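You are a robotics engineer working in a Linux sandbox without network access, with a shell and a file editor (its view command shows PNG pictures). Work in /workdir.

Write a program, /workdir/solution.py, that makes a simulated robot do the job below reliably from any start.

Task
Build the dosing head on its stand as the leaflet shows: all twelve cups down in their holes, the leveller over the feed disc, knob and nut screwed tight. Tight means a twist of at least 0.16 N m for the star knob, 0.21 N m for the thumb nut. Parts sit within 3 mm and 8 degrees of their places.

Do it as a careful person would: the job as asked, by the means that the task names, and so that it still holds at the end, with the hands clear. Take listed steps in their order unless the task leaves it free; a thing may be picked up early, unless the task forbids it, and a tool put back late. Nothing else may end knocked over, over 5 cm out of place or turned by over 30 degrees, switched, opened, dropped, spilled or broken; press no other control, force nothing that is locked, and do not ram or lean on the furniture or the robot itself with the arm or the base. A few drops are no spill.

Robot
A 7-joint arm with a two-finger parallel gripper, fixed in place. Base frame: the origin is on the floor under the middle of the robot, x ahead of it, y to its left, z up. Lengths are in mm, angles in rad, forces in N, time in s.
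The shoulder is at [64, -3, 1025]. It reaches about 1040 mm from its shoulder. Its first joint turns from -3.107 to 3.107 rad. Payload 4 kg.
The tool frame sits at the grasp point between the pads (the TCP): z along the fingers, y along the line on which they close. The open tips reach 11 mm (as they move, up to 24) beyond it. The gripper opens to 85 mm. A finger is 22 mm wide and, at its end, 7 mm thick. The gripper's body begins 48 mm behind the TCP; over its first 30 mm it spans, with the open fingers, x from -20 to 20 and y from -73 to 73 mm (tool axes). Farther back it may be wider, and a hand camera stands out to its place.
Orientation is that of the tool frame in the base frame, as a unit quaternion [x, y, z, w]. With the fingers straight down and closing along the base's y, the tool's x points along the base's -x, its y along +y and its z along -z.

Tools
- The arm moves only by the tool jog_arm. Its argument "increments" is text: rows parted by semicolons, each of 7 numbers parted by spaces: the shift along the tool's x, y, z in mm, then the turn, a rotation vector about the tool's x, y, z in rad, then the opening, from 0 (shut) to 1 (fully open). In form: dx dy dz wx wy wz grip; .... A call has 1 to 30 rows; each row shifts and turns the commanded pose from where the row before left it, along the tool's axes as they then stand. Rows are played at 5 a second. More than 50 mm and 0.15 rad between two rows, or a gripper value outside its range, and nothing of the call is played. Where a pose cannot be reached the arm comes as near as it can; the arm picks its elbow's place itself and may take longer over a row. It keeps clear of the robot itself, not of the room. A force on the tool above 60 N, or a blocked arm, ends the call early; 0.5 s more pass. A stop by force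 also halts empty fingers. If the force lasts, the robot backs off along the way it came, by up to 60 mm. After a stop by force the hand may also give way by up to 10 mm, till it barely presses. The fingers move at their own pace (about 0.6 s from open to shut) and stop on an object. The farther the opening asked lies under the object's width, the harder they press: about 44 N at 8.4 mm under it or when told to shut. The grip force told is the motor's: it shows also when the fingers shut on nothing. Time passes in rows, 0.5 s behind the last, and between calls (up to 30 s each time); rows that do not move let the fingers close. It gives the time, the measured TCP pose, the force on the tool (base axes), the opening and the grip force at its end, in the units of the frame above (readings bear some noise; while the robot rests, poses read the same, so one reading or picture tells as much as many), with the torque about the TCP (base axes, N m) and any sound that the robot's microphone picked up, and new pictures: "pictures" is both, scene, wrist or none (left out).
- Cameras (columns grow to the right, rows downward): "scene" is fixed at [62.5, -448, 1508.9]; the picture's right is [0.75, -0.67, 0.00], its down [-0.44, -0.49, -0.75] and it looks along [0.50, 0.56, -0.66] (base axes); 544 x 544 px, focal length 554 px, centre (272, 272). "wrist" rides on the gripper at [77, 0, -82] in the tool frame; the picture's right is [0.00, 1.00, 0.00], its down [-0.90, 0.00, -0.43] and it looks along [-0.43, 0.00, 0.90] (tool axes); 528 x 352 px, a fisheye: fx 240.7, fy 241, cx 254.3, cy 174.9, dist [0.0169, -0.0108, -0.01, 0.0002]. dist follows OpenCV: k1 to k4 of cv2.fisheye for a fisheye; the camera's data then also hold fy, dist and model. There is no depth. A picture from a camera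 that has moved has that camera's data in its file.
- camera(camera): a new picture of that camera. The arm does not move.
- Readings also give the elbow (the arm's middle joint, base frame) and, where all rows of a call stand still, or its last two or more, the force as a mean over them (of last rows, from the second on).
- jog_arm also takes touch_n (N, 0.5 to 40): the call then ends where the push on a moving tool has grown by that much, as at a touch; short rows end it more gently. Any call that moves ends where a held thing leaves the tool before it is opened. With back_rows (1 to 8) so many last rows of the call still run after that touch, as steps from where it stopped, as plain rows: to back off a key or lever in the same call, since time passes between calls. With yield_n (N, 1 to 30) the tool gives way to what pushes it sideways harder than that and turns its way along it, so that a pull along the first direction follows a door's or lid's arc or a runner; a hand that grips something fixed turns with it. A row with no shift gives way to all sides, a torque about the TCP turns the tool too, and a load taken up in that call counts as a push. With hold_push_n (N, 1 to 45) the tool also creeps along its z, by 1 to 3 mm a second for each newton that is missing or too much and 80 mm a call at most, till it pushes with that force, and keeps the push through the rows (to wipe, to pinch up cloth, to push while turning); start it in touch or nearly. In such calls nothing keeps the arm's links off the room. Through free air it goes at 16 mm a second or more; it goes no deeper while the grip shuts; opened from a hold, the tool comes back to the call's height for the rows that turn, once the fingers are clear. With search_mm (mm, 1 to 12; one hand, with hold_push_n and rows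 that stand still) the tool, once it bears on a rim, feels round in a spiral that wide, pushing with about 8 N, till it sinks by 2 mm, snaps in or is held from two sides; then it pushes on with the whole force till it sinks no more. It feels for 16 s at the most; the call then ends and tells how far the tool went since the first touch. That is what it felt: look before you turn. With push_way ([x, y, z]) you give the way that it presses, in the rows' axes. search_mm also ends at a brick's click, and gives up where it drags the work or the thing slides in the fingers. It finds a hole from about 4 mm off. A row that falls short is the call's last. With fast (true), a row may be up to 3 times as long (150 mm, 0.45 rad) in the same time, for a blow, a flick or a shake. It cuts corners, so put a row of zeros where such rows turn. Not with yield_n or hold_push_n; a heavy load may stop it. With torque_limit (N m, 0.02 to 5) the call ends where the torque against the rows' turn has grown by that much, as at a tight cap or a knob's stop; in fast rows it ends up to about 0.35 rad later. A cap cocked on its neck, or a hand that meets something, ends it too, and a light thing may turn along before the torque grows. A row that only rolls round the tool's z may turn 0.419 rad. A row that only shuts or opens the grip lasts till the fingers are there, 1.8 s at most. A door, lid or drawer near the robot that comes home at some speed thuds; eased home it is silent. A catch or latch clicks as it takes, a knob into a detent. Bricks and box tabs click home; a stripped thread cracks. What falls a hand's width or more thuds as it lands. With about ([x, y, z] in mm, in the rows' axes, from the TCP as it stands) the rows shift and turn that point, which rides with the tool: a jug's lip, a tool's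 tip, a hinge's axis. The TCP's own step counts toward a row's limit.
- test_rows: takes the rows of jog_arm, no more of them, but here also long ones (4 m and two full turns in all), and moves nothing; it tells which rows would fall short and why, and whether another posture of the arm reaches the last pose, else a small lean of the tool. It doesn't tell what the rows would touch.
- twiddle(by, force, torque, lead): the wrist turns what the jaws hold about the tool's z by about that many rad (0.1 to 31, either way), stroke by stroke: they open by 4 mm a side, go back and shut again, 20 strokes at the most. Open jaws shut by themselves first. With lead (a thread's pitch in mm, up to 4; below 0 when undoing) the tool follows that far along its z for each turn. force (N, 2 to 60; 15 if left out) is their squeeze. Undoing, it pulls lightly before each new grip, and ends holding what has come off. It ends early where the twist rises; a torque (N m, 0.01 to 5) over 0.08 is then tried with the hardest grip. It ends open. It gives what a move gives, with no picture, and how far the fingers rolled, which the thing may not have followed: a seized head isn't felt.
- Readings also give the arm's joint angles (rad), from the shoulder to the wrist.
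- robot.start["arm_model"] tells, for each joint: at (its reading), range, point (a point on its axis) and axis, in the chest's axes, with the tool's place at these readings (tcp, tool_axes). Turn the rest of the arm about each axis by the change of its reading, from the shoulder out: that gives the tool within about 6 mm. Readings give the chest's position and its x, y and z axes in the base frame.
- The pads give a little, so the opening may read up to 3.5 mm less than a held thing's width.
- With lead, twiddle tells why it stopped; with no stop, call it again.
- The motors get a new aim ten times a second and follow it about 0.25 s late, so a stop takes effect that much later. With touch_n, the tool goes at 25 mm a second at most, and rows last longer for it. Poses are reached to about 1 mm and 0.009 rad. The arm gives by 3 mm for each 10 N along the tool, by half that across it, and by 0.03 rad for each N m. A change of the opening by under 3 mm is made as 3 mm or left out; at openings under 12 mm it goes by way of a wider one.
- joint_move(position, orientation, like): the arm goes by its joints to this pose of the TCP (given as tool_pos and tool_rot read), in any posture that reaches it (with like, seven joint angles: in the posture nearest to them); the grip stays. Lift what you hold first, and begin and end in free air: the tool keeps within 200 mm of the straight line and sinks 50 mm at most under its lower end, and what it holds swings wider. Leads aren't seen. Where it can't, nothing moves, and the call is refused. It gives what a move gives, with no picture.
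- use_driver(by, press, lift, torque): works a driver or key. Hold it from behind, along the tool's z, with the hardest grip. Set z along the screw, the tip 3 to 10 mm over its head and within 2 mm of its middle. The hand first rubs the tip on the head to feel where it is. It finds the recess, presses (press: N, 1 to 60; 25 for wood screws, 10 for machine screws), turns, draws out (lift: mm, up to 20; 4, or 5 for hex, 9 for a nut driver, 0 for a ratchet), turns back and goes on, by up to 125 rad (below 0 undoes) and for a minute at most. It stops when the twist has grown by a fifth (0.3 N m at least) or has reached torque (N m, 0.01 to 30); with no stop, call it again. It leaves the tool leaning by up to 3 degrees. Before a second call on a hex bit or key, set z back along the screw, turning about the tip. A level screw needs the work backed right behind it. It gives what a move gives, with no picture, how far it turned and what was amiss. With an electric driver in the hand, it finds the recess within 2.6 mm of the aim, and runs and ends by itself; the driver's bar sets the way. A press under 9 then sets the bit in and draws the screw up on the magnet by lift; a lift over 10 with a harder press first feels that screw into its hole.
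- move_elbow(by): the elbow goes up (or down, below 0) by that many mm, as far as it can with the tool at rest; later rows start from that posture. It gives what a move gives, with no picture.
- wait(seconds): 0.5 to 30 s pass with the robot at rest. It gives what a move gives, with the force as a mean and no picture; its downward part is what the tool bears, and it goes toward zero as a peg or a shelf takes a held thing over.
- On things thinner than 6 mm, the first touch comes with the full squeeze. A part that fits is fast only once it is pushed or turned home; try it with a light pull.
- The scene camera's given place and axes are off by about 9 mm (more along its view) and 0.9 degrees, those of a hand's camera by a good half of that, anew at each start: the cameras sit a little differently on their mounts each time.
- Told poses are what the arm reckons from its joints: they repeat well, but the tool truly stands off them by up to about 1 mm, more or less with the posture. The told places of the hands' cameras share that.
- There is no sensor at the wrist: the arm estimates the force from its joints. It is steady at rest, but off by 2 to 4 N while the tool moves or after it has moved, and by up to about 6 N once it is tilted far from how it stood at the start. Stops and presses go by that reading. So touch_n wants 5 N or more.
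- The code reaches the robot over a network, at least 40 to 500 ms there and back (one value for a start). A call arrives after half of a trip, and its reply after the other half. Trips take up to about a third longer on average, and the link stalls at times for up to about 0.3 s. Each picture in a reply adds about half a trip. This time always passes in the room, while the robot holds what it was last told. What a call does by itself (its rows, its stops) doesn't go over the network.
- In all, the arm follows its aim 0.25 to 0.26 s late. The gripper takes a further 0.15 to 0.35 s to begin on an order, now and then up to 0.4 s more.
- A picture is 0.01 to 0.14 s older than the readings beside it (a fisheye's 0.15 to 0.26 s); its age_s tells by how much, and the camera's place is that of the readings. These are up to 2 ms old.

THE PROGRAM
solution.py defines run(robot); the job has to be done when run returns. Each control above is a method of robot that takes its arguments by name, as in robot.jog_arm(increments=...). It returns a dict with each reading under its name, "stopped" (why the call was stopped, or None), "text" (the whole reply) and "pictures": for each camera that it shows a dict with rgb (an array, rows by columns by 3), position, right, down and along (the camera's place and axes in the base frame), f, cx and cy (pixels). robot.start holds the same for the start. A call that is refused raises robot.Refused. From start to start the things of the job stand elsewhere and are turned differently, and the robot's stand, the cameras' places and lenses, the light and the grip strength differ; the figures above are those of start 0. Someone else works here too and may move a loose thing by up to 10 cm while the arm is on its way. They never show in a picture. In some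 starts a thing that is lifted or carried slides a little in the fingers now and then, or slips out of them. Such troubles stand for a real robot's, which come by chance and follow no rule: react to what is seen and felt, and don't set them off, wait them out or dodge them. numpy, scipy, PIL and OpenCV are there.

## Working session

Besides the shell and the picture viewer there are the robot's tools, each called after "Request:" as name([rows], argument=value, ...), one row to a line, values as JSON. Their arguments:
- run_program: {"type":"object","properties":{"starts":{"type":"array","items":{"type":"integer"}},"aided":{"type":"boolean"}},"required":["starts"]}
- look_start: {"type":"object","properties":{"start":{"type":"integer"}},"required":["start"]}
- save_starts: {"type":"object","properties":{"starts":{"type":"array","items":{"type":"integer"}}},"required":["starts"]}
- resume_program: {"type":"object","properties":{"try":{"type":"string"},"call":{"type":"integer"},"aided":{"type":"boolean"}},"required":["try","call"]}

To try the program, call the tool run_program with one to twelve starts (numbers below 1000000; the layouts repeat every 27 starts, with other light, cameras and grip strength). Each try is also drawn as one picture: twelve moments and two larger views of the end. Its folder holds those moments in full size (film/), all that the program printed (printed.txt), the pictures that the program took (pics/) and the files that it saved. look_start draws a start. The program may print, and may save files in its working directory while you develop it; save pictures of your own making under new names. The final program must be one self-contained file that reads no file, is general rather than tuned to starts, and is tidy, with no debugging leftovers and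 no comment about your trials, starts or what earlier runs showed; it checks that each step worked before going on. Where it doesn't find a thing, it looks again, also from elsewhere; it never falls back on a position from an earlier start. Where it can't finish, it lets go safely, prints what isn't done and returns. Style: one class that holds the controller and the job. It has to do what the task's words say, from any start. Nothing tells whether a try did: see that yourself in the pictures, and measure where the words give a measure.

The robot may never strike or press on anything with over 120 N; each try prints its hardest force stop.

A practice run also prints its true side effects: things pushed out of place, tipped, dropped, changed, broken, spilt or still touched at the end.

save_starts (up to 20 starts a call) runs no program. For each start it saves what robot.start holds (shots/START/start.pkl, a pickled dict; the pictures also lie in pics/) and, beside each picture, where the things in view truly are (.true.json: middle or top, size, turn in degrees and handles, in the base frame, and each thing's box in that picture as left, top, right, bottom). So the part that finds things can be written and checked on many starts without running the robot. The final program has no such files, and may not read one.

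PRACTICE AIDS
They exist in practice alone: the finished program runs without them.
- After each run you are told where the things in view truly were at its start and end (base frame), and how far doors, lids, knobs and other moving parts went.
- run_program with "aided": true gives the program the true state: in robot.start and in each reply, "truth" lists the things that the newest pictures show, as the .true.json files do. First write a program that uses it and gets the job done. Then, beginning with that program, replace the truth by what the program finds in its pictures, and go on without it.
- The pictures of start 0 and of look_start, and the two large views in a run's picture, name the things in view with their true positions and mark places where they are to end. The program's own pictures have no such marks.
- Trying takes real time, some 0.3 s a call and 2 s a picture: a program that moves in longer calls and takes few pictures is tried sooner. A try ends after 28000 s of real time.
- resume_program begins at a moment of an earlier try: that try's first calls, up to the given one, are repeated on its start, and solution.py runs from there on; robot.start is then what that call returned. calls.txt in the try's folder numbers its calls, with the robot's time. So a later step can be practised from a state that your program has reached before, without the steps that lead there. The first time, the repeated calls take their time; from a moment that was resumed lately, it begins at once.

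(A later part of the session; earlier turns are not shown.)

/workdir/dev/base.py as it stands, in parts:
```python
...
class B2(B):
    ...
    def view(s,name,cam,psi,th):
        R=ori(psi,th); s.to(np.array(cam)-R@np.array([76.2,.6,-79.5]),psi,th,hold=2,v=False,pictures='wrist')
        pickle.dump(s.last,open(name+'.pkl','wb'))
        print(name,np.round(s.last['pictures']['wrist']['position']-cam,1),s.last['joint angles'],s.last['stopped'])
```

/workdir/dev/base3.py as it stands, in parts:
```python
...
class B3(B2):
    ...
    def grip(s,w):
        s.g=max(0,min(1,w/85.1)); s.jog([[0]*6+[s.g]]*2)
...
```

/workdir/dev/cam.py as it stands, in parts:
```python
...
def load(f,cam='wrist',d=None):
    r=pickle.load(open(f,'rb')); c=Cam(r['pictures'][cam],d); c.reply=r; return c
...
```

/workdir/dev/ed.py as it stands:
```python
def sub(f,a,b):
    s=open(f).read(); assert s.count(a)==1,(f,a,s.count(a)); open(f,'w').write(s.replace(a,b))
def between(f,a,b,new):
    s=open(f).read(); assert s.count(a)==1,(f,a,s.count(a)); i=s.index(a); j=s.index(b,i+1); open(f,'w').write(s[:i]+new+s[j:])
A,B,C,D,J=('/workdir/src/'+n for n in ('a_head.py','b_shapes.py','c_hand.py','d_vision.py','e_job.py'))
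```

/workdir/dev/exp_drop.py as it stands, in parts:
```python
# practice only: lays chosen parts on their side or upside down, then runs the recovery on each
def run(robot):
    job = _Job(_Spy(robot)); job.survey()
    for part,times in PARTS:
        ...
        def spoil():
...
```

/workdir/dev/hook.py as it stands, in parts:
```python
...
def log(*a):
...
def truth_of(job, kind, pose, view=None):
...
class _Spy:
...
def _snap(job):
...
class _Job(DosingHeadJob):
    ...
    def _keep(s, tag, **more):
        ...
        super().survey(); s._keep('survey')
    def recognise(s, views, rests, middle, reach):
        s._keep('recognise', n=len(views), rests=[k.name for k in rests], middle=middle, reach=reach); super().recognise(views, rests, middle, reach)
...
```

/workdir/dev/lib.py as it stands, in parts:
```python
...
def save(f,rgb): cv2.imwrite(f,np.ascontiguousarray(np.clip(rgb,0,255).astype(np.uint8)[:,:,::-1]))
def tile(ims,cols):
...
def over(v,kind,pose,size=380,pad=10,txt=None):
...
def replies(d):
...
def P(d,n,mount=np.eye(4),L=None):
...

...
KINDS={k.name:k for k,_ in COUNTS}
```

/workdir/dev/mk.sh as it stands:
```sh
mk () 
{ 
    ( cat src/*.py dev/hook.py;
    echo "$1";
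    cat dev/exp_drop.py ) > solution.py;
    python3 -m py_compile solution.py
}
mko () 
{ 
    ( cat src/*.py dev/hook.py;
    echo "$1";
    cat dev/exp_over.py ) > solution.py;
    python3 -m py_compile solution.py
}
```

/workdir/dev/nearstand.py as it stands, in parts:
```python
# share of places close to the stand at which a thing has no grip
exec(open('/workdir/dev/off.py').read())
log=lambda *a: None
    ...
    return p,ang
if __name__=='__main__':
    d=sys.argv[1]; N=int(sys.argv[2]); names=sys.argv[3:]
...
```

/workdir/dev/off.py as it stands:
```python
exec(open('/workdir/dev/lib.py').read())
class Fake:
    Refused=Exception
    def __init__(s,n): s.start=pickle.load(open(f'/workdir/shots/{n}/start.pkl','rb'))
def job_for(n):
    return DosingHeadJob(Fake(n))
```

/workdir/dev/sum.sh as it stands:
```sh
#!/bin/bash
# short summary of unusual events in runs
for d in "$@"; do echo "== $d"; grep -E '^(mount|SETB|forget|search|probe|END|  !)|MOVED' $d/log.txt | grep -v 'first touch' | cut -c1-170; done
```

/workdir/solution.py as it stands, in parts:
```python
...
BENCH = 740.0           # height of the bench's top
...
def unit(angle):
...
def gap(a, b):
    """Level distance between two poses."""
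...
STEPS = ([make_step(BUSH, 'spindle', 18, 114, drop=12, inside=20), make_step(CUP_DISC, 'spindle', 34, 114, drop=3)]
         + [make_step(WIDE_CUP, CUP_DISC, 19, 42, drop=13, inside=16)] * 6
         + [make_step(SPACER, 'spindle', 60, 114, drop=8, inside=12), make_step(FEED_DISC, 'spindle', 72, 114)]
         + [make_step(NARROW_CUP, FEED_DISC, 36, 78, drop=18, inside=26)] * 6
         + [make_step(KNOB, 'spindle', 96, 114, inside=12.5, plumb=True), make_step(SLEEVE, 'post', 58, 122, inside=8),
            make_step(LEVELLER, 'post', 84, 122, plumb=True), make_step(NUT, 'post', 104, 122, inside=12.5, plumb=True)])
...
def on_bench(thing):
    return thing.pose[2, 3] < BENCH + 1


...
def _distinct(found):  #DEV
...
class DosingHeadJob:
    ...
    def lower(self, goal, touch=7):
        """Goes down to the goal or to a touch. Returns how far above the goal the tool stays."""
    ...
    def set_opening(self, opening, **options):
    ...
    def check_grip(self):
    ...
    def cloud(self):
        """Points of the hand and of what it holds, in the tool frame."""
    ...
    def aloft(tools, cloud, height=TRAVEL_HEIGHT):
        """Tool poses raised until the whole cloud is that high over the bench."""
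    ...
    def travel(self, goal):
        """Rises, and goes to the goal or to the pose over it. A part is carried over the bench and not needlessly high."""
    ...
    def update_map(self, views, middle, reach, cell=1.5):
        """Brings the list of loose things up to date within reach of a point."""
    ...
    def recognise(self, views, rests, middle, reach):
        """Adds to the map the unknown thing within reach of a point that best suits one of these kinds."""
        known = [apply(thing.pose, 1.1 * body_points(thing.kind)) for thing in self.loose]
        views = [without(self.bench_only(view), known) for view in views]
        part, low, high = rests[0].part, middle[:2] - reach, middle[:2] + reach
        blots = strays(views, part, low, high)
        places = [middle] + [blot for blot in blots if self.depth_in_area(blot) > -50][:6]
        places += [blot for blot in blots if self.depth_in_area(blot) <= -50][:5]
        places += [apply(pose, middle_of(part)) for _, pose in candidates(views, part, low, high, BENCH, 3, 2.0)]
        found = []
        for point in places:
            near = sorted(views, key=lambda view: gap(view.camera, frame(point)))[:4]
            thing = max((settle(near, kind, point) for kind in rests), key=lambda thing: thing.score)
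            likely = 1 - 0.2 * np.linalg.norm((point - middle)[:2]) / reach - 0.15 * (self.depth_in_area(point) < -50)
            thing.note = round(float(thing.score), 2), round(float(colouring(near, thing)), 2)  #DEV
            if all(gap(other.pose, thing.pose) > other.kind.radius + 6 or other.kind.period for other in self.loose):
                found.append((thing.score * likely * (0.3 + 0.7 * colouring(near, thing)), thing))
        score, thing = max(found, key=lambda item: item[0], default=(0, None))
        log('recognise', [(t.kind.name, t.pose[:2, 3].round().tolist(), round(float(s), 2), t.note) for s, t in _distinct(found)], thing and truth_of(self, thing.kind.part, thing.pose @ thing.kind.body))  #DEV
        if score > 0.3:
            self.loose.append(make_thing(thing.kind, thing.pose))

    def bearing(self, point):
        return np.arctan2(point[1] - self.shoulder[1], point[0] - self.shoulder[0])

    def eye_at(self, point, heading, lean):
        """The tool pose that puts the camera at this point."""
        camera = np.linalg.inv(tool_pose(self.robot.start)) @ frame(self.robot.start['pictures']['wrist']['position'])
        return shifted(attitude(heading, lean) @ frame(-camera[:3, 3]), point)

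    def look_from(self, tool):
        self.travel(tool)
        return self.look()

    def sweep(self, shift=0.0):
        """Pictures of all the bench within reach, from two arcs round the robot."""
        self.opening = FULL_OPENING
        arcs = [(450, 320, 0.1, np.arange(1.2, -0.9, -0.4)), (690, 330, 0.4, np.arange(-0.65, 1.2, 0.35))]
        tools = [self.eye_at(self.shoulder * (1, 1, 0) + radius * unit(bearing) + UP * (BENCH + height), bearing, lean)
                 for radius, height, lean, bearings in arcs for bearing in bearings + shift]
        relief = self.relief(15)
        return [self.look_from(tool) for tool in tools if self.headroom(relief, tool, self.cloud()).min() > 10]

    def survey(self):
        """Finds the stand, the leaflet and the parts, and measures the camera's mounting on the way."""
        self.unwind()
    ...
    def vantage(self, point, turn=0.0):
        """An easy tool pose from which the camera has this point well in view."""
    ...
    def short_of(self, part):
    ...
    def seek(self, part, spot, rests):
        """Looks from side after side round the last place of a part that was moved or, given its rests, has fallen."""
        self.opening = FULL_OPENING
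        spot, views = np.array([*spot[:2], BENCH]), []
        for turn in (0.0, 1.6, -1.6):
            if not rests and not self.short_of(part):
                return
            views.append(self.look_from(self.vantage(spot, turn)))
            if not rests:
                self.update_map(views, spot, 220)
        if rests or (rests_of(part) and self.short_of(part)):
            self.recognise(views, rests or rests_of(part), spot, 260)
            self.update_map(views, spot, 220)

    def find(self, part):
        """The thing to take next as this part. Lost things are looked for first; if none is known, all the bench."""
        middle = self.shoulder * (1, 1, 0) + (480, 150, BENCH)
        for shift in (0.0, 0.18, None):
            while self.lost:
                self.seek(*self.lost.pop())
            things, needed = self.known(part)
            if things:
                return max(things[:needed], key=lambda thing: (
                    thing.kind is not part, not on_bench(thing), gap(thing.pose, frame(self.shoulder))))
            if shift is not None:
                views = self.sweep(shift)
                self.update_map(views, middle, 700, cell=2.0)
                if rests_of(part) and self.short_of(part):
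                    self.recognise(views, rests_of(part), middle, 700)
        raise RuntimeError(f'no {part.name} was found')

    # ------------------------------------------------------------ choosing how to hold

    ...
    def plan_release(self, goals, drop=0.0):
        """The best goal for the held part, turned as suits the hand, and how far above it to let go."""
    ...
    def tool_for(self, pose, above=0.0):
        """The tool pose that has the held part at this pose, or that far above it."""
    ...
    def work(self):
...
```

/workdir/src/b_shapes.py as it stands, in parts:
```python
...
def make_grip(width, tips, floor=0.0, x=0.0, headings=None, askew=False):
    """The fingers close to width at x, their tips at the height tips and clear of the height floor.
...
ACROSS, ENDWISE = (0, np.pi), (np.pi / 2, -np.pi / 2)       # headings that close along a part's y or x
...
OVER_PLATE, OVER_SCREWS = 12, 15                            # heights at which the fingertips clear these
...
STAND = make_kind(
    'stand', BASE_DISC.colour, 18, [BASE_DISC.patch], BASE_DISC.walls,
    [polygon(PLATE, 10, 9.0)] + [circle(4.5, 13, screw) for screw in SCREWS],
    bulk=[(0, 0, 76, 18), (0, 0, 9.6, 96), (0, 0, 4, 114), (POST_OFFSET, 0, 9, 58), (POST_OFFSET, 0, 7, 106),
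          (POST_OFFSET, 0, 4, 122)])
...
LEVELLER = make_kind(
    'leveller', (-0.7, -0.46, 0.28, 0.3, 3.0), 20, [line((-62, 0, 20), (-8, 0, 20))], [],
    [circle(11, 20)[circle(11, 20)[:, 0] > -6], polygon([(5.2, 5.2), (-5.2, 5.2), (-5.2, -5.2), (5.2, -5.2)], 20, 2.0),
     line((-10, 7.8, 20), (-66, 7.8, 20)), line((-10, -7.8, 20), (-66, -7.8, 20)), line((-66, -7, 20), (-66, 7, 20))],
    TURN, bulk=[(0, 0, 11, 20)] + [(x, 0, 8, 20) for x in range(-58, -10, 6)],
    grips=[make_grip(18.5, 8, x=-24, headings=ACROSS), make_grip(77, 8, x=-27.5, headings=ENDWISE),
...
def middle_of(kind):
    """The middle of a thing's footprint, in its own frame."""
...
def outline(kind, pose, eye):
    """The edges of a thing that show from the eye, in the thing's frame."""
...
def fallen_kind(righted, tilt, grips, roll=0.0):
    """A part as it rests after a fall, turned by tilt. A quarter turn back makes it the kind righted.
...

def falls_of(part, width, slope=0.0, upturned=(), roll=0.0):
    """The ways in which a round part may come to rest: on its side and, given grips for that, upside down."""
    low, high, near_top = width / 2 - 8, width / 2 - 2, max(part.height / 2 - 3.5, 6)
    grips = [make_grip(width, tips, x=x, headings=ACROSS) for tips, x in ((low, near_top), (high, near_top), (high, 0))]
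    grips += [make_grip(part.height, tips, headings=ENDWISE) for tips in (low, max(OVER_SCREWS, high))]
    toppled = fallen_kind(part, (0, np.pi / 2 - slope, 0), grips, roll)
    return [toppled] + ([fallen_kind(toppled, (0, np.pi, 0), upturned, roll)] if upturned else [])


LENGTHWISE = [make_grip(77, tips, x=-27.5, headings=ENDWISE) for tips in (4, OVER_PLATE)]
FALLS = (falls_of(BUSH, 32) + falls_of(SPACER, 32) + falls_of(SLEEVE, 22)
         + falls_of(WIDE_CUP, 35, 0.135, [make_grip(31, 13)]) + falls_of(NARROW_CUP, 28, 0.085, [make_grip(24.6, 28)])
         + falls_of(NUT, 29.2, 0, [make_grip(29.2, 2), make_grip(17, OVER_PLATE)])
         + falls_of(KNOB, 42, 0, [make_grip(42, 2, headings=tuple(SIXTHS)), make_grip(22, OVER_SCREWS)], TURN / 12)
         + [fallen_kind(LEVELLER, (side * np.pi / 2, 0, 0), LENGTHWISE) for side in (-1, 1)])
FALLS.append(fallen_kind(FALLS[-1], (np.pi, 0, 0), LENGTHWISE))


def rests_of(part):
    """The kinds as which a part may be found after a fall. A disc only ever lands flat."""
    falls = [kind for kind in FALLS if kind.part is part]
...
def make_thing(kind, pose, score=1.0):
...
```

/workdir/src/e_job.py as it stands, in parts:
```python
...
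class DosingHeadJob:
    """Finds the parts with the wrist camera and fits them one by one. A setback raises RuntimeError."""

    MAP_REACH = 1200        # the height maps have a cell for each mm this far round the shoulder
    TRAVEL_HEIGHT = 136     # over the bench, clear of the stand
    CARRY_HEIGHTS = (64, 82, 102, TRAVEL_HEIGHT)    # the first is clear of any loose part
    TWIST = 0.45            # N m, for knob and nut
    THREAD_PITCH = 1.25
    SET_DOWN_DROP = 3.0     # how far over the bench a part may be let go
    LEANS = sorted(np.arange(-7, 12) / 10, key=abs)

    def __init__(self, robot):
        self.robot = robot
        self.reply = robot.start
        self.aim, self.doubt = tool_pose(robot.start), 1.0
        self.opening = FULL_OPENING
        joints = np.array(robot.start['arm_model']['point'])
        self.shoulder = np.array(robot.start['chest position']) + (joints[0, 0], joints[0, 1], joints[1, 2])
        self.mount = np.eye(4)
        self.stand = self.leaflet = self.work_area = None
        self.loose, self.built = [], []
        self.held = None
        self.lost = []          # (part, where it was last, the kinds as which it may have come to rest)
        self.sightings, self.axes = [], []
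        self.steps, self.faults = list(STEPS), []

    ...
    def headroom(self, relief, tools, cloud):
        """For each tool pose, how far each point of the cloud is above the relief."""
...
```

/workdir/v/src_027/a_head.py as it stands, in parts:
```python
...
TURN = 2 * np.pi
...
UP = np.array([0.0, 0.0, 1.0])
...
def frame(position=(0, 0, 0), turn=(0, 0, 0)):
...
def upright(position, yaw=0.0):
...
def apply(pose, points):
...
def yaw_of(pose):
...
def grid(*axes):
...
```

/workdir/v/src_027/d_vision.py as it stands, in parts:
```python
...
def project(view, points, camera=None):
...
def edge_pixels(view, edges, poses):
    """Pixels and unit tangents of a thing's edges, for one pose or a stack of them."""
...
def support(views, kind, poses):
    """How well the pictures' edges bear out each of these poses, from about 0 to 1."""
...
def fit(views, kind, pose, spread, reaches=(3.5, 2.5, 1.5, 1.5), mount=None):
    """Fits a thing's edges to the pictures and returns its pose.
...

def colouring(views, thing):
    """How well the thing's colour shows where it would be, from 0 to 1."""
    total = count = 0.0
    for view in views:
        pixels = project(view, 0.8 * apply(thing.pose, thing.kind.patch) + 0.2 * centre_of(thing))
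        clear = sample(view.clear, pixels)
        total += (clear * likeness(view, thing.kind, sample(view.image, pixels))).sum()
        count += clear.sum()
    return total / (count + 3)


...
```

View /tmp/a.png

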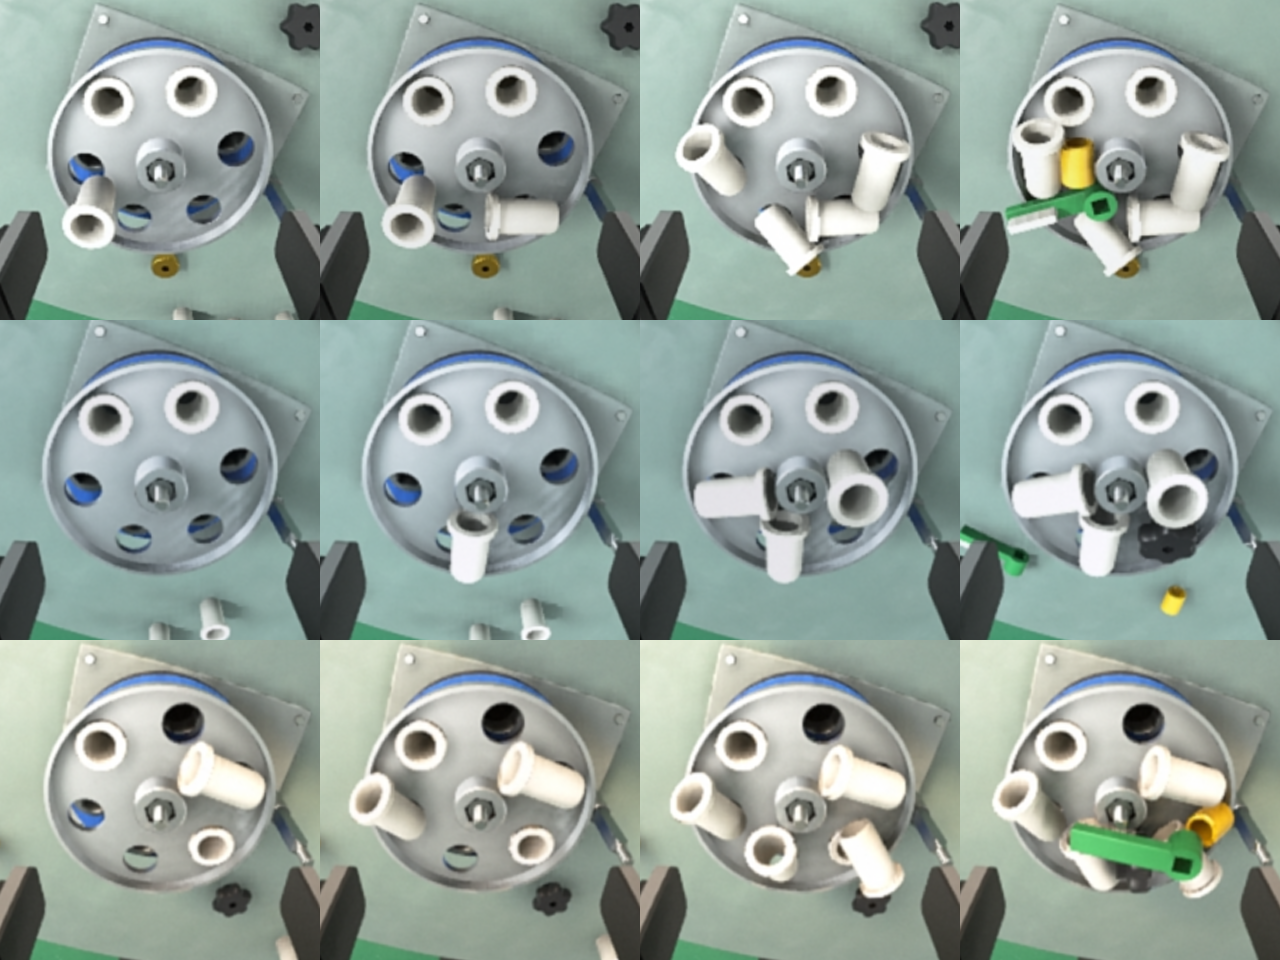

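```bash
cd /workdir && python3 - <<'E'
exec(open('dev/ed.py').read())
between(B,"def falls_of(","LENGTHWISE =",'''def falls_of(part, width, slope=0.0, upturned=(), roll=0.0):
    """The ways in which a round part may come to rest: on its side and, given grips for that, upside down."""
    low, high, near_top = width / 2 - 8, width / 2 - 2, max(part.height / 2 - 3.5, 6)
    grips = [make_grip(width, tips, x=x, headings=ACROSS) for tips, x in ((low, near_top), (high, near_top), (high, 0))]
    grips += [make_grip(part.height, tips, headings=ENDWISE) for tips in (low, max(OVER_SCREWS, high))]
    toppled = fallen_kind(part, (0, np.pi / 2 - slope, 0), grips, roll)
    return [toppled] + ([fallen_kind(toppled, (0, np.pi, 0), upturned, roll)] if upturned else [])


def slanting_kind(toppled, tilt):
    """A round part at a slant, as it may rest in a hole or on a rim. It is known by its edges."""
    part, width = toppled.part, toppled.grips[0].width
    kind = fallen_kind(part if tilt < np.pi / 2 else toppled, (0, tilt, 0), [])
    x, _, z = apply(kind.body, UP * part.height / 2) + max(part.height / 2 - 8, 0) * kind.body[:3, 2] * np.sign(np.cos(tilt))
    kind.grips = [make_grip(width, z - below, x=x, headings=ACROSS) for below in (9, 3)]
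    kind.name, kind.period, kind.solids = f'slanting {part.name}', TURN, []
    return kind


''')
sub(B,'''FALLS.append(fallen_kind(FALLS[-1], (np.pi, 0, 0), LENGTHWISE))
''','''FALLS.append(fallen_kind(FALLS[-1], (np.pi, 0, 0), LENGTHWISE))
SLANTS = [slanting_kind(kind, tilt) for kind in FALLS if kind.solids and kind.part is not LEVELLER
          for tilt in (0.3, 0.6, 0.9, 1.2)]
''')
sub(D,'''def colouring(views, thing):''','''def unexplained(view, things):
    """The view less the edges that these things account for."""
    free = np.ones_like(view.clear)
    for thing in things:
        pixels, tangents = edge_pixels(view, outline(thing.kind, thing.pose, view.camera[:3, 3]), thing.pose)
        reach = 2 + thing.kind.radius / 20
        strokes = np.stack([pixels - reach * tangents, pixels + reach * tangents], 1)
        cv2.polylines(free, np.round(strokes).astype(np.int32), False, 0, 2)
    return SimpleNamespace(**{**vars(view), 'field': view.field * free[..., None]})


def perched(views, kinds, tiles):
    """Things of these kinds that the pictures bear out, with their middles at any of the points in these tiles."""
    soft = [SimpleNamespace(**{**vars(view), 'field': cv2.GaussianBlur(view.field, (0, 0), 1.5)}) for view in views]
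    tries = []
    for kind, points in itertools.product(kinds, tiles):
        middle = middle_of(kind) + UP * kind.height / 2
        for yaw in np.arange(0, kind.period, 9 / kind.radius) if kind.period else [0.0]:
            poses = np.repeat([upright((0, 0, 0), yaw) @ frame(-middle)], len(points), axis=0)
            poses[:, :3, 3] += points
            scores = support(soft, kind, poses)
            tries.append(make_thing(kind, poses[scores.argmax()], scores.max()))
    things = sorted(tries, key=lambda thing: -thing.score)[:40]
    for thing in things:
        middle = middle_of(thing.kind) + UP * thing.kind.height / 2
        pose = fit(views, thing.kind, thing.pose, [2, 2, 2, 0.1, 0.1, 0.1 * bool(thing.kind.period)])
        thing.note = round(float(thing.score), 2), round(float(np.arccos(min(pose[2, 2], 1))), 2)  #DEV
        thing.score = support(views, thing.kind, pose)[0] * (0.3 + 0.7 * colouring(views, thing)) * pose[2, 2] ** 4
        thing.pose = upright(apply(pose, middle), yaw_of(pose)) @ frame(-middle)
    return things


def colouring(views, thing):''')
E
cat > dev/perch.py <<'E'
exec(open('/workdir/dev/off.py').read())
ALL={k.name:k for k in FALLS}; ALL.update(KINDS)
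def case(d,i):
    L=replies(d); S=[S for S in pickle.load(open(d+'/snaps.pkl','rb')) if S['tag']=='over'][i]
    job=job_for(0); job.shoulder=S['shoulder']; job.mount=S['mount']; job.stand=make_thing(STAND,S['stand']); job.leaflet=S['leaflet']; job.work_area=S['work_area']
    job.loose=[make_thing(ALL[n],p,s) for n,p,s in S['loose']]; job.built=[make_thing(ALL[n],p,s) for n,p,s in S['built']]
    vs=[P(d,n,job.mount,L) for n in range(S['pic']-2,S['pic']+1)]
    return job,vs,KINDS[S['part']]
def tiles_of(job):
    relief=job.relief(0); out=[]
    for x,y in grid(range(-85,115,25),range(-80,80,27)):
        pts=apply(job.stand.pose,grid(np.arange(x,x+25,3.2),np.arange(y,y+27,3.0),[0]))
        pts[:,2]-=job.headroom(relief,np.eye(4),pts)
        out.append(np.vstack([pts+UP*z for z in (6,11,16,21)]))
    return out
if __name__=='__main__':
    ims=[]
    for a in sys.argv[2:]:
        d,i,*p=a.split(':'); job,vs,part=case('runs/'+d,int(i)); part=KINDS[p[0]] if p else part; t=time.time()
        T=[t for v in vs for t in v.reply.get('truth',[]) if part.name in t['name']]
        us=[unexplained(v,[job.stand]+job.built) for v in vs]
        th=perched(us,rests_of(part)+[k for k in SLANTS if k.part is part],tiles_of(job)); th.sort(key=lambda t:-t.score); out=[]
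        for x in th:
            c=apply(x.pose@x.kind.body,UP*part.height/2)
            if len(out)<3 and all(np.linalg.norm(c-o[0])>12 for o in out): out.append((c,x))
        print(a,part.name,'%.0fs'%(time.time()-t))
        for c,x in out:
            tr=min(T,key=lambda t:np.linalg.norm(np.array(t['centre'])-c)) if T else None
            print('   ',x.kind.name,round(np.degrees(np.arccos(x.kind.body[2,2]))),(c-job.stand.pose[:3,3]).round(),round(x.score,2),x.note,round(colouring(vs,x),2),tr and ((np.array(tr['centre'])-c).round(1),tr.get('tilt')),flush=True)
        ims+=[over(v,out[0][1].kind,out[0][1].pose,200,25) for v in vs]
    save(sys.argv[1],tile(ims,6))
E
(timeout 570 python3 dev/perch.py /tmp/a.png 028_start19:0 028_start9:0 > /tmp/n1.txt 2>&1 & timeout 570 python3 dev/perch.py /tmp/b.png 029_start9:0 029_start19:0 > /tmp/n2.txt 2>&1; wait); cat /tmp/n1.txt /tmp/n2.txt
```

```text
028_start19:0 wide cup 61s
    slanting wide cup 52 [-25. -48.  49.] 0.36 (0.27, 0.11) 0.79 (array([-0.1, -0.4,  0.7]), 46)
    slanting wide cup 52 [-31. -66.  30.] 0.34 (0.23, 0.1) 0.92 (array([ 5.8, 18.2, 19.9]), 46)
    slanting wide cup 52 [-27. -59.  45.] 0.33 (0.27, 0.06) 0.84 (array([ 1.7, 11.1,  5. ]), 46)
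028_start9:0 wide cup 63s
    wide cup 0 [-50.  34.  55.] 0.35 (0.36, 0.04) 0.65 (array([-0.3,  0.4,  0.6]), 0)
029_start9:0 narrow cup 71s
    toppled narrow cup 85 [ 29. -32.  90.] 0.29 (0.21, 0.11) 0.85 (array([-1.2, -0.6,  0.1]), 80)
    slanting narrow cup 52 [-27.  28.  83.] 0.26 (0.24, 0.05) 0.77 (array([ 53.3,  15.8, -23.6]), 0)
    slanting narrow cup 52 [-12.   9. 110.] 0.23 (0.2, 0.03) 0.79 (array([ 40.1, -42.1, -19.5]), 80)
029_start19:0 narrow cup 67s
    slanting narrow cup 52 [-32.   6.  93.] 0.22 (0.21, 0.06) 0.47 (array([ 58.1,  39.5, -33.7]), 0)
    slanting narrow cup 52 [-12.   9. 110.] 0.2 (0.18, 0.04) 0.57 (array([ 37.7,  36.5, -51. ]), 0)
    slanting narrow cup 52 [-26.  22.  88.] 0.2 (0.2, 0.02) 0.65 (array([ 52.1,  22.9, -28.7]), 0)
```

```bash
cd /workdir && python3 - <<'E'
__name__='x'
exec(open('/workdir/dev/perch.py').read())
ims=[]
for d,i in (('runs/028_start19',0),('runs/029_start9',0)):
    job,vs,part=case(d,i)
    for v in vs[:2]:
        u=unexplained(v,[job.stand]+job.built); c=project(v,(job.stand.pose[:3,3]+UP*60)[None])[0]; M=np.array([[1.5,0,160-c[0]*1.5],[0,1.5,160-c[1]*1.5]])
        ims.append(cv2.warpAffine(v.image,M,(320,320),flags=cv2.INTER_CUBIC))
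        ims.append(cv2.warpAffine(np.dstack([np.linalg.norm(u.field,axis=2)*255*v.clear]*3),M,(320,320)))
a=cv2.imread('/tmp/a.png')[:,:,::-1]; b=cv2.imread('/tmp/b.png')[:,:,::-1]
save('/tmp/c.png',np.vstack([tile(ims,4),cv2.resize(np.vstack([a,b]),(1280,426))]))
E
```

```text
(no output)
```

View /tmp/c.png

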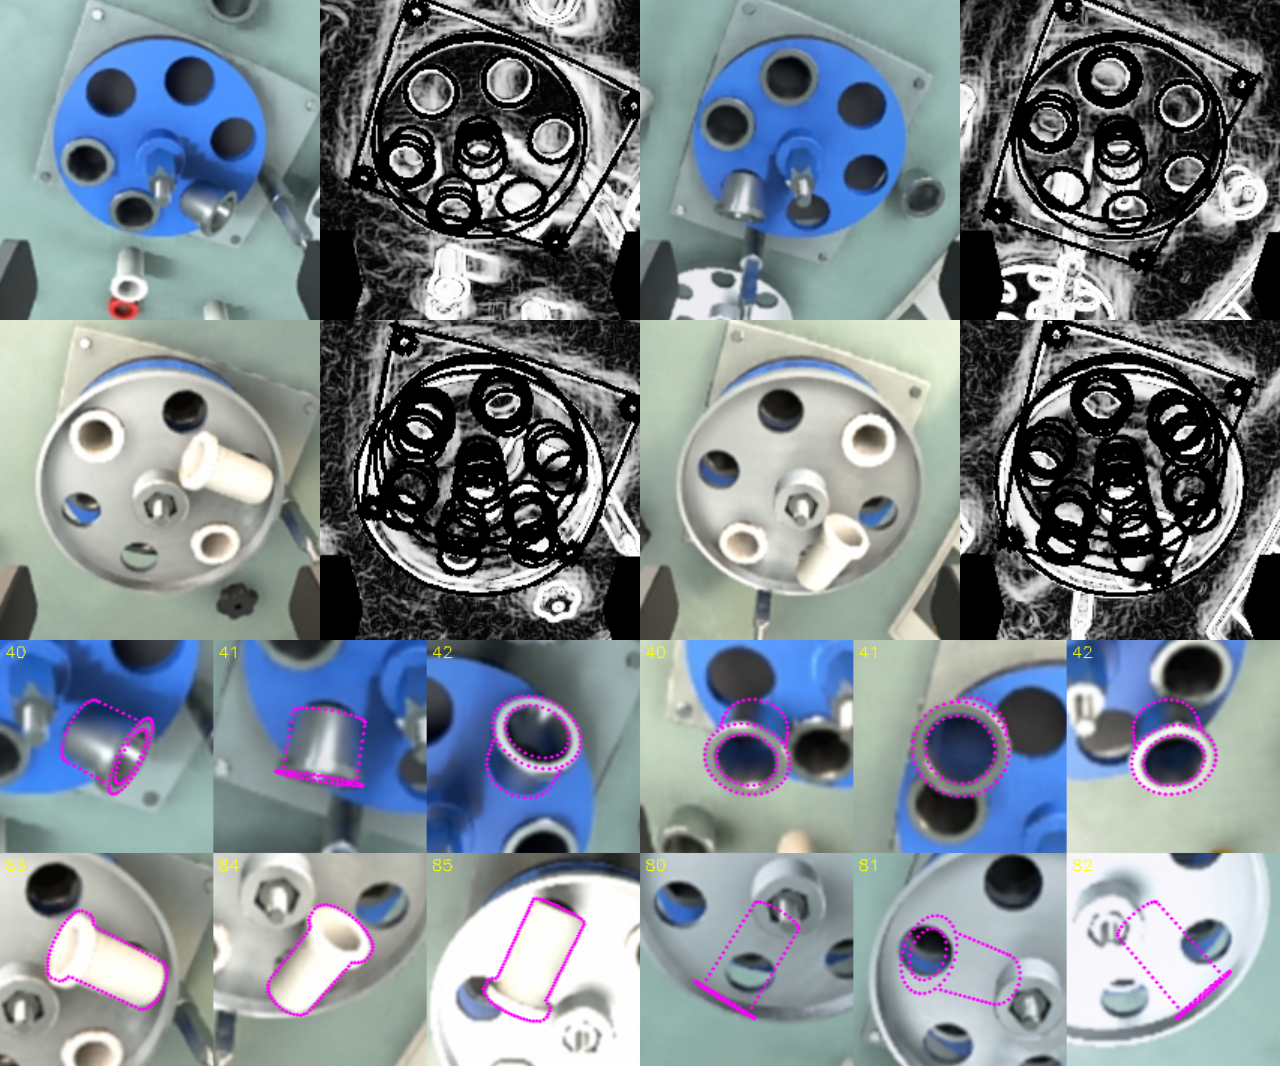

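```bash
cd /workdir && python3 - <<'E'
exec(open('dev/ed.py').read())
between(D,"def unexplained(","def colouring(",'''def perched(views, kinds, tiles):
    """Things of these kinds that the pictures may bear out, resting at about any of the points in these tiles."""
    soft = [SimpleNamespace(**{**vars(view), 'field': cv2.GaussianBlur(view.field, (0, 0), 1.2)}) for view in views]
    tries = []
    for kind, points in itertools.product(kinds, tiles):
        sinks = (-12, -7, -2) if 0.2 < kind.body[2, 2] < 0.9 else (-1, 3)
        points, middle = np.vstack([points + UP * sink for sink in sinks]), frame(-middle_of(kind))
        for yaw in np.arange(0, kind.period, 9 / kind.radius) if kind.period else [0.0]:
            poses = np.repeat([upright((0, 0, 0), yaw) @ middle], len(points), axis=0)
            poses[:, :3, 3] += points
            scores = support(soft, kind, poses)
            tries.append(make_thing(kind, poses[scores.argmax()], scores.max()))
    things = sorted(tries, key=lambda thing: -thing.score)[:60]
    for thing in things:
        middle = middle_of(thing.kind) + UP * thing.kind.height / 2
        pose = fit(views, thing.kind, thing.pose, [2, 2, 1.5, 0.1, 0.1, 0.1 * bool(thing.kind.period)])
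        thing.note = round(float(thing.score), 2), round(float(np.arccos(min(pose[2, 2], 1))), 2), support(views, thing.kind, pose).round(2)  #DEV
        thing.score = support(views, thing.kind, pose)[0] * pose[2, 2] ** 4
        thing.pose = upright(apply(pose, middle), yaw_of(pose)) @ frame(-middle)
        thing.score *= 0.3 + 0.7 * colouring(views, thing)
    return things


''')
sub('dev/perch.py',"out.append(np.vstack([pts+UP*z for z in (6,11,16,21)]))","out.append(pts)")
sub('dev/perch.py',"us=[unexplained(v,[job.stand]+job.built) for v in vs]","us=vs")
E
(timeout 570 python3 dev/perch.py /tmp/a.png 028_start19:0 028_start9:0 028_start18:0 "029_start19:0:wide cup" "028_start9:0:dose spacer" "029_start19:0:star knob" "029_start19:0:thumb nut" "029_start19:0:leveller" > /tmp/n1.txt 2>&1 & timeout 570 python3 dev/perch.py /tmp/b.png 029_start9:0 029_start19:0 029_start19:1 029_start18:0 029_start9:1 029_start19:4 029_start18:5 029_start9:6 > /tmp/n2.txt 2>&1; wait); cat /tmp/n1.txt /tmp/n2.txt
```

```text
028_start19:0 wide cup 35s
    slanting wide cup 52 [-25. -48.  49.] 0.55 (0.43, 0.11, array([0.66])) 0.79 (array([-0.1, -0.4,  0.7]), 46)
    slanting wide cup 69 [-49. -56.  19.] 0.33 (0.4, 0.05, array([0.49])) 0.54 (array([24.2,  8.5, 31.3]), 46)
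    slanting wide cup 52 [-17. -52.  60.] 0.32 (0.33, 0.0, array([0.38])) 0.78 (array([ -7.7,   4.3, -10.2]), 46)
028_start9:0 wide cup 36s
    wide cup 0 [-50.  34.  55.] 0.56 (0.47, 0.01, array([0.73])) 0.68 (array([-0.3, -0.1,  0.8]), 0)
    upturned wide cup 180 [52.  3. 58.] 0.36 (0.41, 0.08, array([0.46])) 0.71 (array([  0. ,  -3.1, -25.2]), 0)
    slanting wide cup 52 [ 27. -47.  48.] 0.2 (0.41, 0.06, array([0.54])) 0.09 (array([ 25.3,  47.2, -14.9]), 0)
028_start18:0 wide cup 37s
    wide cup 0 [-39.  32.  56.] 0.47 (0.64, 0.06, array([0.81])) 0.42 (array([1.8, 0.2, 0.5]), 0)
    upturned wide cup 180 [51.  4. 58.] 0.36 (0.44, 0.06, array([0.48])) 0.66 (array([  0.9,  -3.2, -25.2]), 0)
    slanting wide cup 52 [ 26. -47.  49.] 0.19 (0.42, 0.08, array([0.54])) 0.1 (array([ 26.7,  47.5, -16.2]), 0)
029_start19:0:wide cup wide cup 37s
    slanting wide cup 52 [ 47.   9. 102.] 0.43 (0.34, 0.07, array([0.46])) 0.91 (array([  3.5,  -8.8, -69. ]), 0)
    slanting wide cup 52 [-23. -90.  24.] 0.41 (0.31, 0.09, array([0.44])) 0.91 (array([-2.6, 44.5,  8.8]), 0)
    slanting wide cup 69 [-57. -73.  17.] 0.4 (0.29, 0.04, array([0.44])) 0.89 (array([32.1, 27.2, 15.5]), 0)
028_start9:0:dose spacer dose spacer 21s
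    slanting dose spacer 34 [26. 45. 42.] 0.24 (0.55, 0.11, array([0.69])) 0.08 (array([-113.6,  179.3,  -36.4]), 0)
    slanting dose spacer 34 [54. -2. 49.] 0.23 (0.6, 0.17, array([0.72])) 0.05 (array([-141.6,  226.1,  -42.5]), 0)
    slanting dose spacer 34 [-26. -44.  40.] 0.21 (0.57, 0.05, array([0.66])) 0.04 (array([-61.4, 268.2, -34.2]), 0)
029_start19:0:star knob star knob 52s
    slanting star knob 52 [-41. -87.  25.] 0.36 (0.37, 0.07, array([0.44])) 0.75 None
    slanting star knob 69 [-53. -74.  27.] 0.34 (0.41, 0.1, array([0.41])) 0.78 None
    slanting star knob 52 [-27. -93.  24.] 0.33 (0.36, 0.07, array([0.43])) 0.67 None
029_start19:0:thumb nut thumb nut 17s
    slanting thumb nut 34 [26. 48. 81.] 0.19 (0.47, 0.1, array([0.62])) 0.01 None
    slanting thumb nut 34 [52. -0. 81.] 0.17 (0.49, 0.03, array([0.56])) 0.01 None
    slanting thumb nut 69 [-62. -74.  12.] 0.14 (0.46, 0.04, array([0.46])) 0.01 None
029_start19:0:leveller leveller 62s
    upturned leveller 180 [27. 51. 87.] 0.12 (0.36, 0.04, array([0.38])) 0.01 None
    upturned leveller 180 [-28.  45.  89.] 0.11 (0.31, 0.02, array([0.36])) 0.01 None
    upturned leveller 180 [69. 73. 19.] 0.11 (0.27, 0.03, array([0.34])) 0.02 None
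029_start9:0 narrow cup 40s
    toppled narrow cup 85 [ 29. -32.  90.] 0.63 (0.43, 0.11, array([0.72])) 0.85 (array([-0.9, -0.6, -0. ]), 80)
    slanting narrow cup 69 [43. 19. 86.] 0.36 (0.39, 0.02, array([0.46])) 0.69 (array([-16.2,  25.1, -27.1]), 0)
    upturned narrow cup 180 [ 27.  43. 106.] 0.28 (0.32, 0.05, array([0.35])) 0.69 (array([ -0.7,   0.8, -46.6]), 0)
029_start19:0 narrow cup 42s
    toppled narrow cup 85 [10. 47. 88.] 0.28 (0.26, 0.08, array([0.35])) 0.71 (array([ 15.4,  -2.3, -29.5]), 0)
    toppled narrow cup 85 [35. 35. 94.] 0.26 (0.26, 0.03, array([0.33])) 0.7 (array([ -9.5,  10.1, -35. ]), 0)
    slanting narrow cup 52 [39. 10. 96.] 0.25 (0.32, 0.08, array([0.36])) 0.59 (array([ 12.7,  -9.8, -37. ]), 0)
029_start19:1 narrow cup 43s
    toppled narrow cup 85 [-44. -10.  92.] 0.53 (0.5, 0.13, array([0.67])) 0.74 (array([-0. ,  0.1,  0.4]), 85)
    slanting narrow cup 52 [39. 10. 96.] 0.27 (0.32, 0.09, array([0.39])) 0.58 (array([ 12.7,  -9.7, -37. ]), 0)
    toppled narrow cup 85 [35. 35. 94.] 0.26 (0.25, 0.06, array([0.33])) 0.71 (array([ -9.4,  10.4, -35.1]), 0)
029_start18:0 narrow cup 42s
    narrow cup 0 [-38.  32. 101.] 0.7 (0.65, 0.01, array([0.82])) 0.79 (array([ 1.1, -0.9, -0. ]), 0)
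    slanting narrow cup 34 [-49.  28. 101.] 0.37 (0.39, 0.08, array([0.48])) 0.7 (array([12.7,  3.3,  0.3]), 0)
    slanting narrow cup 34 [-39.  20. 101.] 0.35 (0.33, 0.07, array([0.43])) 0.74 (array([ 2.2, 11.7, -0.5]), 0)
029_start9:1 narrow cup 40s
    toppled narrow cup 85 [ 28. -33.  90.] 0.64 (0.44, 0.13, array([0.74])) 0.84 (array([-0.6, -0.3,  0. ]), 80)
    slanting narrow cup 52 [-17.  54.  91.] 0.54 (0.41, 0.1, array([0.63])) 0.82 (array([-0.5, -0.5, -0. ]), 57)
    slanting narrow cup 69 [41. 19. 84.] 0.34 (0.38, 0.0, array([0.42])) 0.73 (array([-14.1,  25.2, -25. ]), 0)
029_start19:4 star knob 53s
    star knob 0 [-27. -45.  87.] 0.35 (0.24, 0.16, array([0.39])) 0.92 None
    slanting star knob 52 [-53.  16.  91.] 0.31 (0.39, 0.02, array([0.41])) 0.63 None
    slanting star knob 52 [-43. -97.  15.] 0.3 (0.31, 0.13, array([0.35])) 0.85 None
029_start18:5 post sleeve 18s
    toppled post sleeve 90 [-10.  27.  88.] 0.69 (0.54, 0.01, array([0.81])) 0.79 None
    slanting post sleeve 52 [-61. -21.  94.] 0.17 (0.34, 0.1, array([0.47])) 0.08 None
    toppled post sleeve 90 [-26.  47.  87.] 0.17 (0.35, 0.11, array([0.46])) 0.09 None
029_start9:6 leveller 61s
    leveller 0 [ -8. -34. 109.] 0.43 (0.37, 0.09, array([0.5])) 0.83 None
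    leveller 0 [-12.  20. 111.] 0.39 (0.36, 0.09, array([0.46])) 0.79 None
    leveller 0 [-56.   2.  87.] 0.16 (0.32, 0.08, array([0.37])) 0.21 None
```

```bash
cd /workdir && python3 - <<'E'
exec(open('dev/ed.py').read())
between(D,"def perched(","def colouring(",'''def stack(kind, yaw, points):
    """Poses that have the middle of the thing's footprint at each of these points."""
    poses = np.repeat([upright((0, 0, 0), yaw) @ frame(-middle_of(kind))], len(points), axis=0)
    poses[:, :3, 3] += points
    return poses


def perched(views, kinds, tiles):
    """Things of these kinds that the pictures may bear out, resting near any of the points in these tiles."""
    soft = [SimpleNamespace(**{**vars(view), 'field': cv2.GaussianBlur(view.field, (0, 0), 1.2)}) for view in views]
    tries = []
    for kind, tile in itertools.product(kinds, tiles):
        if 0.2 < kind.body[2, 2] < 0.9:     # so steep a slant needs a hole in a disc
            points = np.vstack([tile[tile[:, 2] > BENCH + 30] - UP * depth for depth in (2, 7, 12)])
        else:
            points = np.vstack([tile - UP, tile + 3 * UP])
        for yaw in np.arange(0, kind.period or 0.01, 9 / kind.radius) if len(points) else ():
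            poses = stack(kind, yaw, points)
            scores = support(soft, kind, poses)
            tries.append(make_thing(kind, poses[scores.argmax()], scores.max()))
    things = sorted(tries, key=lambda thing: -thing.score)[:60]
    for thing in things:
        middle = middle_of(thing.kind) + UP * thing.kind.height / 2
        pose = fit(views, thing.kind, thing.pose, [2, 2, 1.5, 0.1, 0.1, 0.1 * bool(thing.kind.period)])
        thing.note = round(float(thing.score), 2), round(float(np.arccos(min(pose[2, 2], 1))), 2), support(views, thing.kind, pose).round(2)  #DEV
        thing.pose = upright(apply(pose, middle), yaw_of(pose)) @ frame(-middle)
        thing.score = support(views, thing.kind, pose)[0] * pose[2, 2] ** 2 * (0.3 + 0.7 * colouring(views, thing))
    return things


''')
sub(D,'''    middle = middle_of(kind)
    tries = []
    for yaw in np.arange(0, kind.period, 3 / kind.radius) if kind.period else [0.0]:
        poses = np.repeat([upright(point, yaw) @ frame(-middle)], len(shifts), axis=0)
        poses[:, :3, 3] += shifts
''','''    tries = []
    for yaw in np.arange(0, kind.period or 0.01, 3 / kind.radius):
        poses = stack(kind, yaw, point + shifts)
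''')
sub(J,'''        if score > 0.3:
            self.loose.append(make_thing(thing.kind, thing.pose))
''','''        if score > 0.3:
            self.loose.append(make_thing(thing.kind, thing.pose))
        return score > 0.3

    def search_stand(self, part, least=0.38, turn=0.0):
        """Looks for a fallen part on the stand. One that fell right into its place counts as fitted."""
        step, relief, centre = self.steps[0], self.relief(0), self.stand.pose[:3, 3]
        views = [self.look_from(self.vantage(centre, side + turn)) for side in (0.0, 1.6, -1.6)]
        homes = self.homes(step) if step.kind is part else []
        tiles = [home[:3, 3] + np.outer(np.arange(0, step.entry - step.foot, 2), UP) for home in homes]
        for x, y in grid(range(-93, 120, 24), range(-84, 84, 24)):
            points = apply(self.stand.pose, grid(np.arange(x, x + 24, 3), np.arange(y, y + 24, 3), [0]))
            points[:, 2] -= self.headroom(relief, np.eye(4), points)
            tiles.append(points[np.linalg.norm((points - centre)[:, :2], axis=1) > 27])
        kinds = (rests_of(part) or [part]) + [kind for kind in SLANTS if kind.part is part]
        found = [thing for thing in perched(views, kinds, tiles) if all(gap(thing.pose, other.pose) > 20 for other in self.loose)]
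        thing = max(found, key=lambda thing: thing.score, default=None)
        log('perched', [(t.kind.name, (t.pose[:3, 3] - centre).round().tolist(), round(float(s), 2), t.note) for s, t in _distinct([(t.score, t) for t in found])], thing and truth_of(self, thing.kind.part, thing.pose @ thing.kind.body))  #DEV
        if thing is None or thing.score < least:
            return
        if thing.kind is part and any(np.linalg.norm((thing.pose - home)[:3, 3]) < 3 for home in homes):
            self.built.append(make_thing(part, min(homes, key=lambda home: gap(home, thing.pose))))
            self.steps.pop(0)
            raise RuntimeError(f'the {part.name} fell into its place')
        self.loose.append(make_thing(thing.kind, thing.pose))
''')
sub(J,'''        if rests or (rests_of(part) and self.short_of(part)):
            self.recognise(views, rests or rests_of(part), spot, 260)
            self.update_map(views, spot, 220)
''','''        if rests or (rests_of(part) and self.short_of(part)):
            self.recognise(views, rests or rests_of(part), spot, 260)
            self.update_map(views, spot, 220)
        if self.short_of(part) and gap(frame(spot), self.stand.pose) < 280:
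            self.search_stand(part)
''')
sub(J,'''        if score > 0.3:
            self.loose.append(make_thing(thing.kind, thing.pose))
        return score > 0.3
''','''        if score > 0.3:
            self.loose.append(make_thing(thing.kind, thing.pose))
''')
sub(J,'''                    self.recognise(views, rests_of(part), middle, 700)
''','''                    self.recognise(views, rests_of(part), middle, 700)
                if self.short_of(part):
                    self.search_stand(part, least=0.3, turn=0.4 - 4 * shift)
''')
sub(B,"""    return thing.pose[2, 3] < BENCH + 1
""","""    return thing.pose[2, 3] < BENCH + 1
""")
sub('dev/hook.py',"""    def recognise(s,""","""    def search_stand(s, part, **k):
        try: super().search_stand(part, **k)
        finally: s._keep('stand', n=3, part=part.name)
    def recognise(s,""")
E
cat > dev/exp_slip.py <<'E'
# practice only: on the first carry of chosen steps the fingers open over or near the stand; the normal recovery follows
class _Drop(_Job):
    done=set()
    def line_up(s, step):
        n=len(STEPS)-len(s.steps)
        if n in WHICH and n not in s.done:
            s.done.add(n); rng=s.rng; home=s.plan_release(s.homes(step),step.drop)[0]
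            a=s.bearing(s.stand.pose[:3,3])+np.pi+rng.uniform(-2,2); r=rng.uniform(*RADII)
            at=upright(s.stand.pose[:3,3]+r*unit(a),yaw_of(home))
            if RADII[1]==0: s.travel(s.tool_for(home)); s.lower(s.tool_for(home,step.entry-step.foot+rng.uniform(2,12)))
            else: s.travel(s.aloft(s.tool_for(at),s.cloud()))
            held=s.held; s.held=None; s.set_opening(min(85,held.grip.width+30)); s.set_opening(0); log('DROPPED',step.kind.name,round(r)); s.held=held
            if s.reply['grip_width']>held.grip.width-8: s.held=None; s.set_opening(60); s.held=held; s.reply={**s.reply,'grip_width':0}
            s.check_grip()
        return super().line_up(step)
def run(robot):
    t=_tm.process_time(); job=_Drop(_Spy(robot)); job.rng=np.random.default_rng(int(_tm.time()*1000)%100000); job.work(); _pk.dump(_snap(job), open('state.pkl', 'wb')); log('END cpu', round(_tm.process_time() - t), 'left', len(job.steps))
E
mks(){ (cat src/*.py dev/hook.py; echo "$1"; cat dev/exp_slip.py) > solution.py; python3 -m py_compile solution.py; }; declare -f mks >> dev/mk.sh; sed -i 's/(mount|SETB|/(mount|SETB|DROP|perched|/' dev/sum.sh; mks "WHICH=(0,2,4,6,7,8,10,12,14,15,16,17,18,19); RADII=(30,75)"
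```

```text
(no output)
```

Request:
run_program(starts=[25], aided=true)

```text
start 25: the program ran to its end; ended at 1497 s after 565 calls; force stops 0; side effects: none; picture: runs/030_start25/film.png
truly, at the start (base frame, mm): thrust bush middle [495.0, 92.0, 748.0], turned -22.0 degrees; cup disc middle [635.0, 492.0, 753.0], turned -93.0 degrees; wide cup middle [676.0, 612.0, 754.0], turned 3.0 degrees; wide cup middle [486.0, 581.0, 754.0], turned -64.0 degrees; wide cup middle [408.0, 665.0, 754.0], turned 73.0 degrees; wide cup middle [456.0, 365.0, 754.0], turned 40.0 degrees; wide cup middle [500.0, 491.0, 754.0], turned 95.0 degrees; wide cup middle [563.0, 676.0, 754.0], turned -119.0 degrees; dose spacer middle [388.0, 415.0, 746.0], turned -147.0 degrees; feed disc middle [649.0, 30.0, 752.0], turned -108.0 degrees; narrow cup middle [513.0, -75.0, 763.0], turned 88.0 degrees; narrow cup middle [396.0, 152.0, 763.0], turned -126.0 degrees; narrow cup middle [418.0, 212.0, 763.0], turned 117.0 degrees; narrow cup middle [523.0, 270.0, 763.0], turned -105.0 degrees; narrow cup middle [446.0, -113.0, 763.0], turned -149.0 degrees; narrow cup middle [434.0, -39.0, 763.0], turned -42.0 degrees
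truly, at the end (base frame, mm): cup disc middle [615.0, 260.0, 787.0], turned -151.0 degrees; wide cup middle [609.0, 450.0, 754.0], turned -29.0 degrees; wide cup middle [458.0, 98.0, 754.0], turned -118.0 degrees; wide cup middle [590.0, 306.0, 773.0], turned -51.0 degrees; wide cup middle [456.0, 365.0, 754.0], turned 40.0 degrees; wide cup middle [500.0, 491.0, 754.0], turned 95.0 degrees; wide cup middle [562.0, 262.0, 773.0], turned 177.0 degrees; dose spacer middle [388.0, 415.0, 746.0], turned -147.0 degrees; feed disc middle [649.0, 28.0, 752.0], turned -108.0 degrees; narrow cup middle [513.0, -75.0, 763.0], turned 88.0 degrees; narrow cup middle [396.0, 152.0, 763.0], turned -126.0 degrees; narrow cup middle [418.0, 212.0, 763.0], turned 117.0 degrees; narrow cup middle [523.0, 270.0, 763.0], turned -105.0 degrees; narrow cup middle [446.0, -113.0, 763.0], turned -149.0 degrees; narrow cup middle [434.0, -39.0, 763.0], turned -42.0 degrees; post sleeve middle [458.0, 22.0, 753.0], turned 24.0 degrees
Setback: the thrust bush slipped out of the fingers.
Setback: the wide cup slipped out of the fingers.
Setback: the slanting wide cup cannot be gripped where it is.
Setback: the wide cup slipped out of the fingers.
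Setback: the slanting wide cup cannot be gripped where it is.
Setback: the slanting wide cup cannot be gripped where it is.
Setback: the slanting wide cup cannot be gripped where it is.
Setback: the slanting wide cup cannot be gripped where it is.
Setback: the slanting wide cup cannot be gripped where it is.
Setback: the fingers met something beside the toppled wide cup.
Not done: wide cup, wide cup, wide cup, wide cup, dose spacer, feed disc, narrow cup, narrow cup, narrow cup, narrow cup, narrow cup, narrow cup, star knob, post sleeve, leveller, thumb nut.
```

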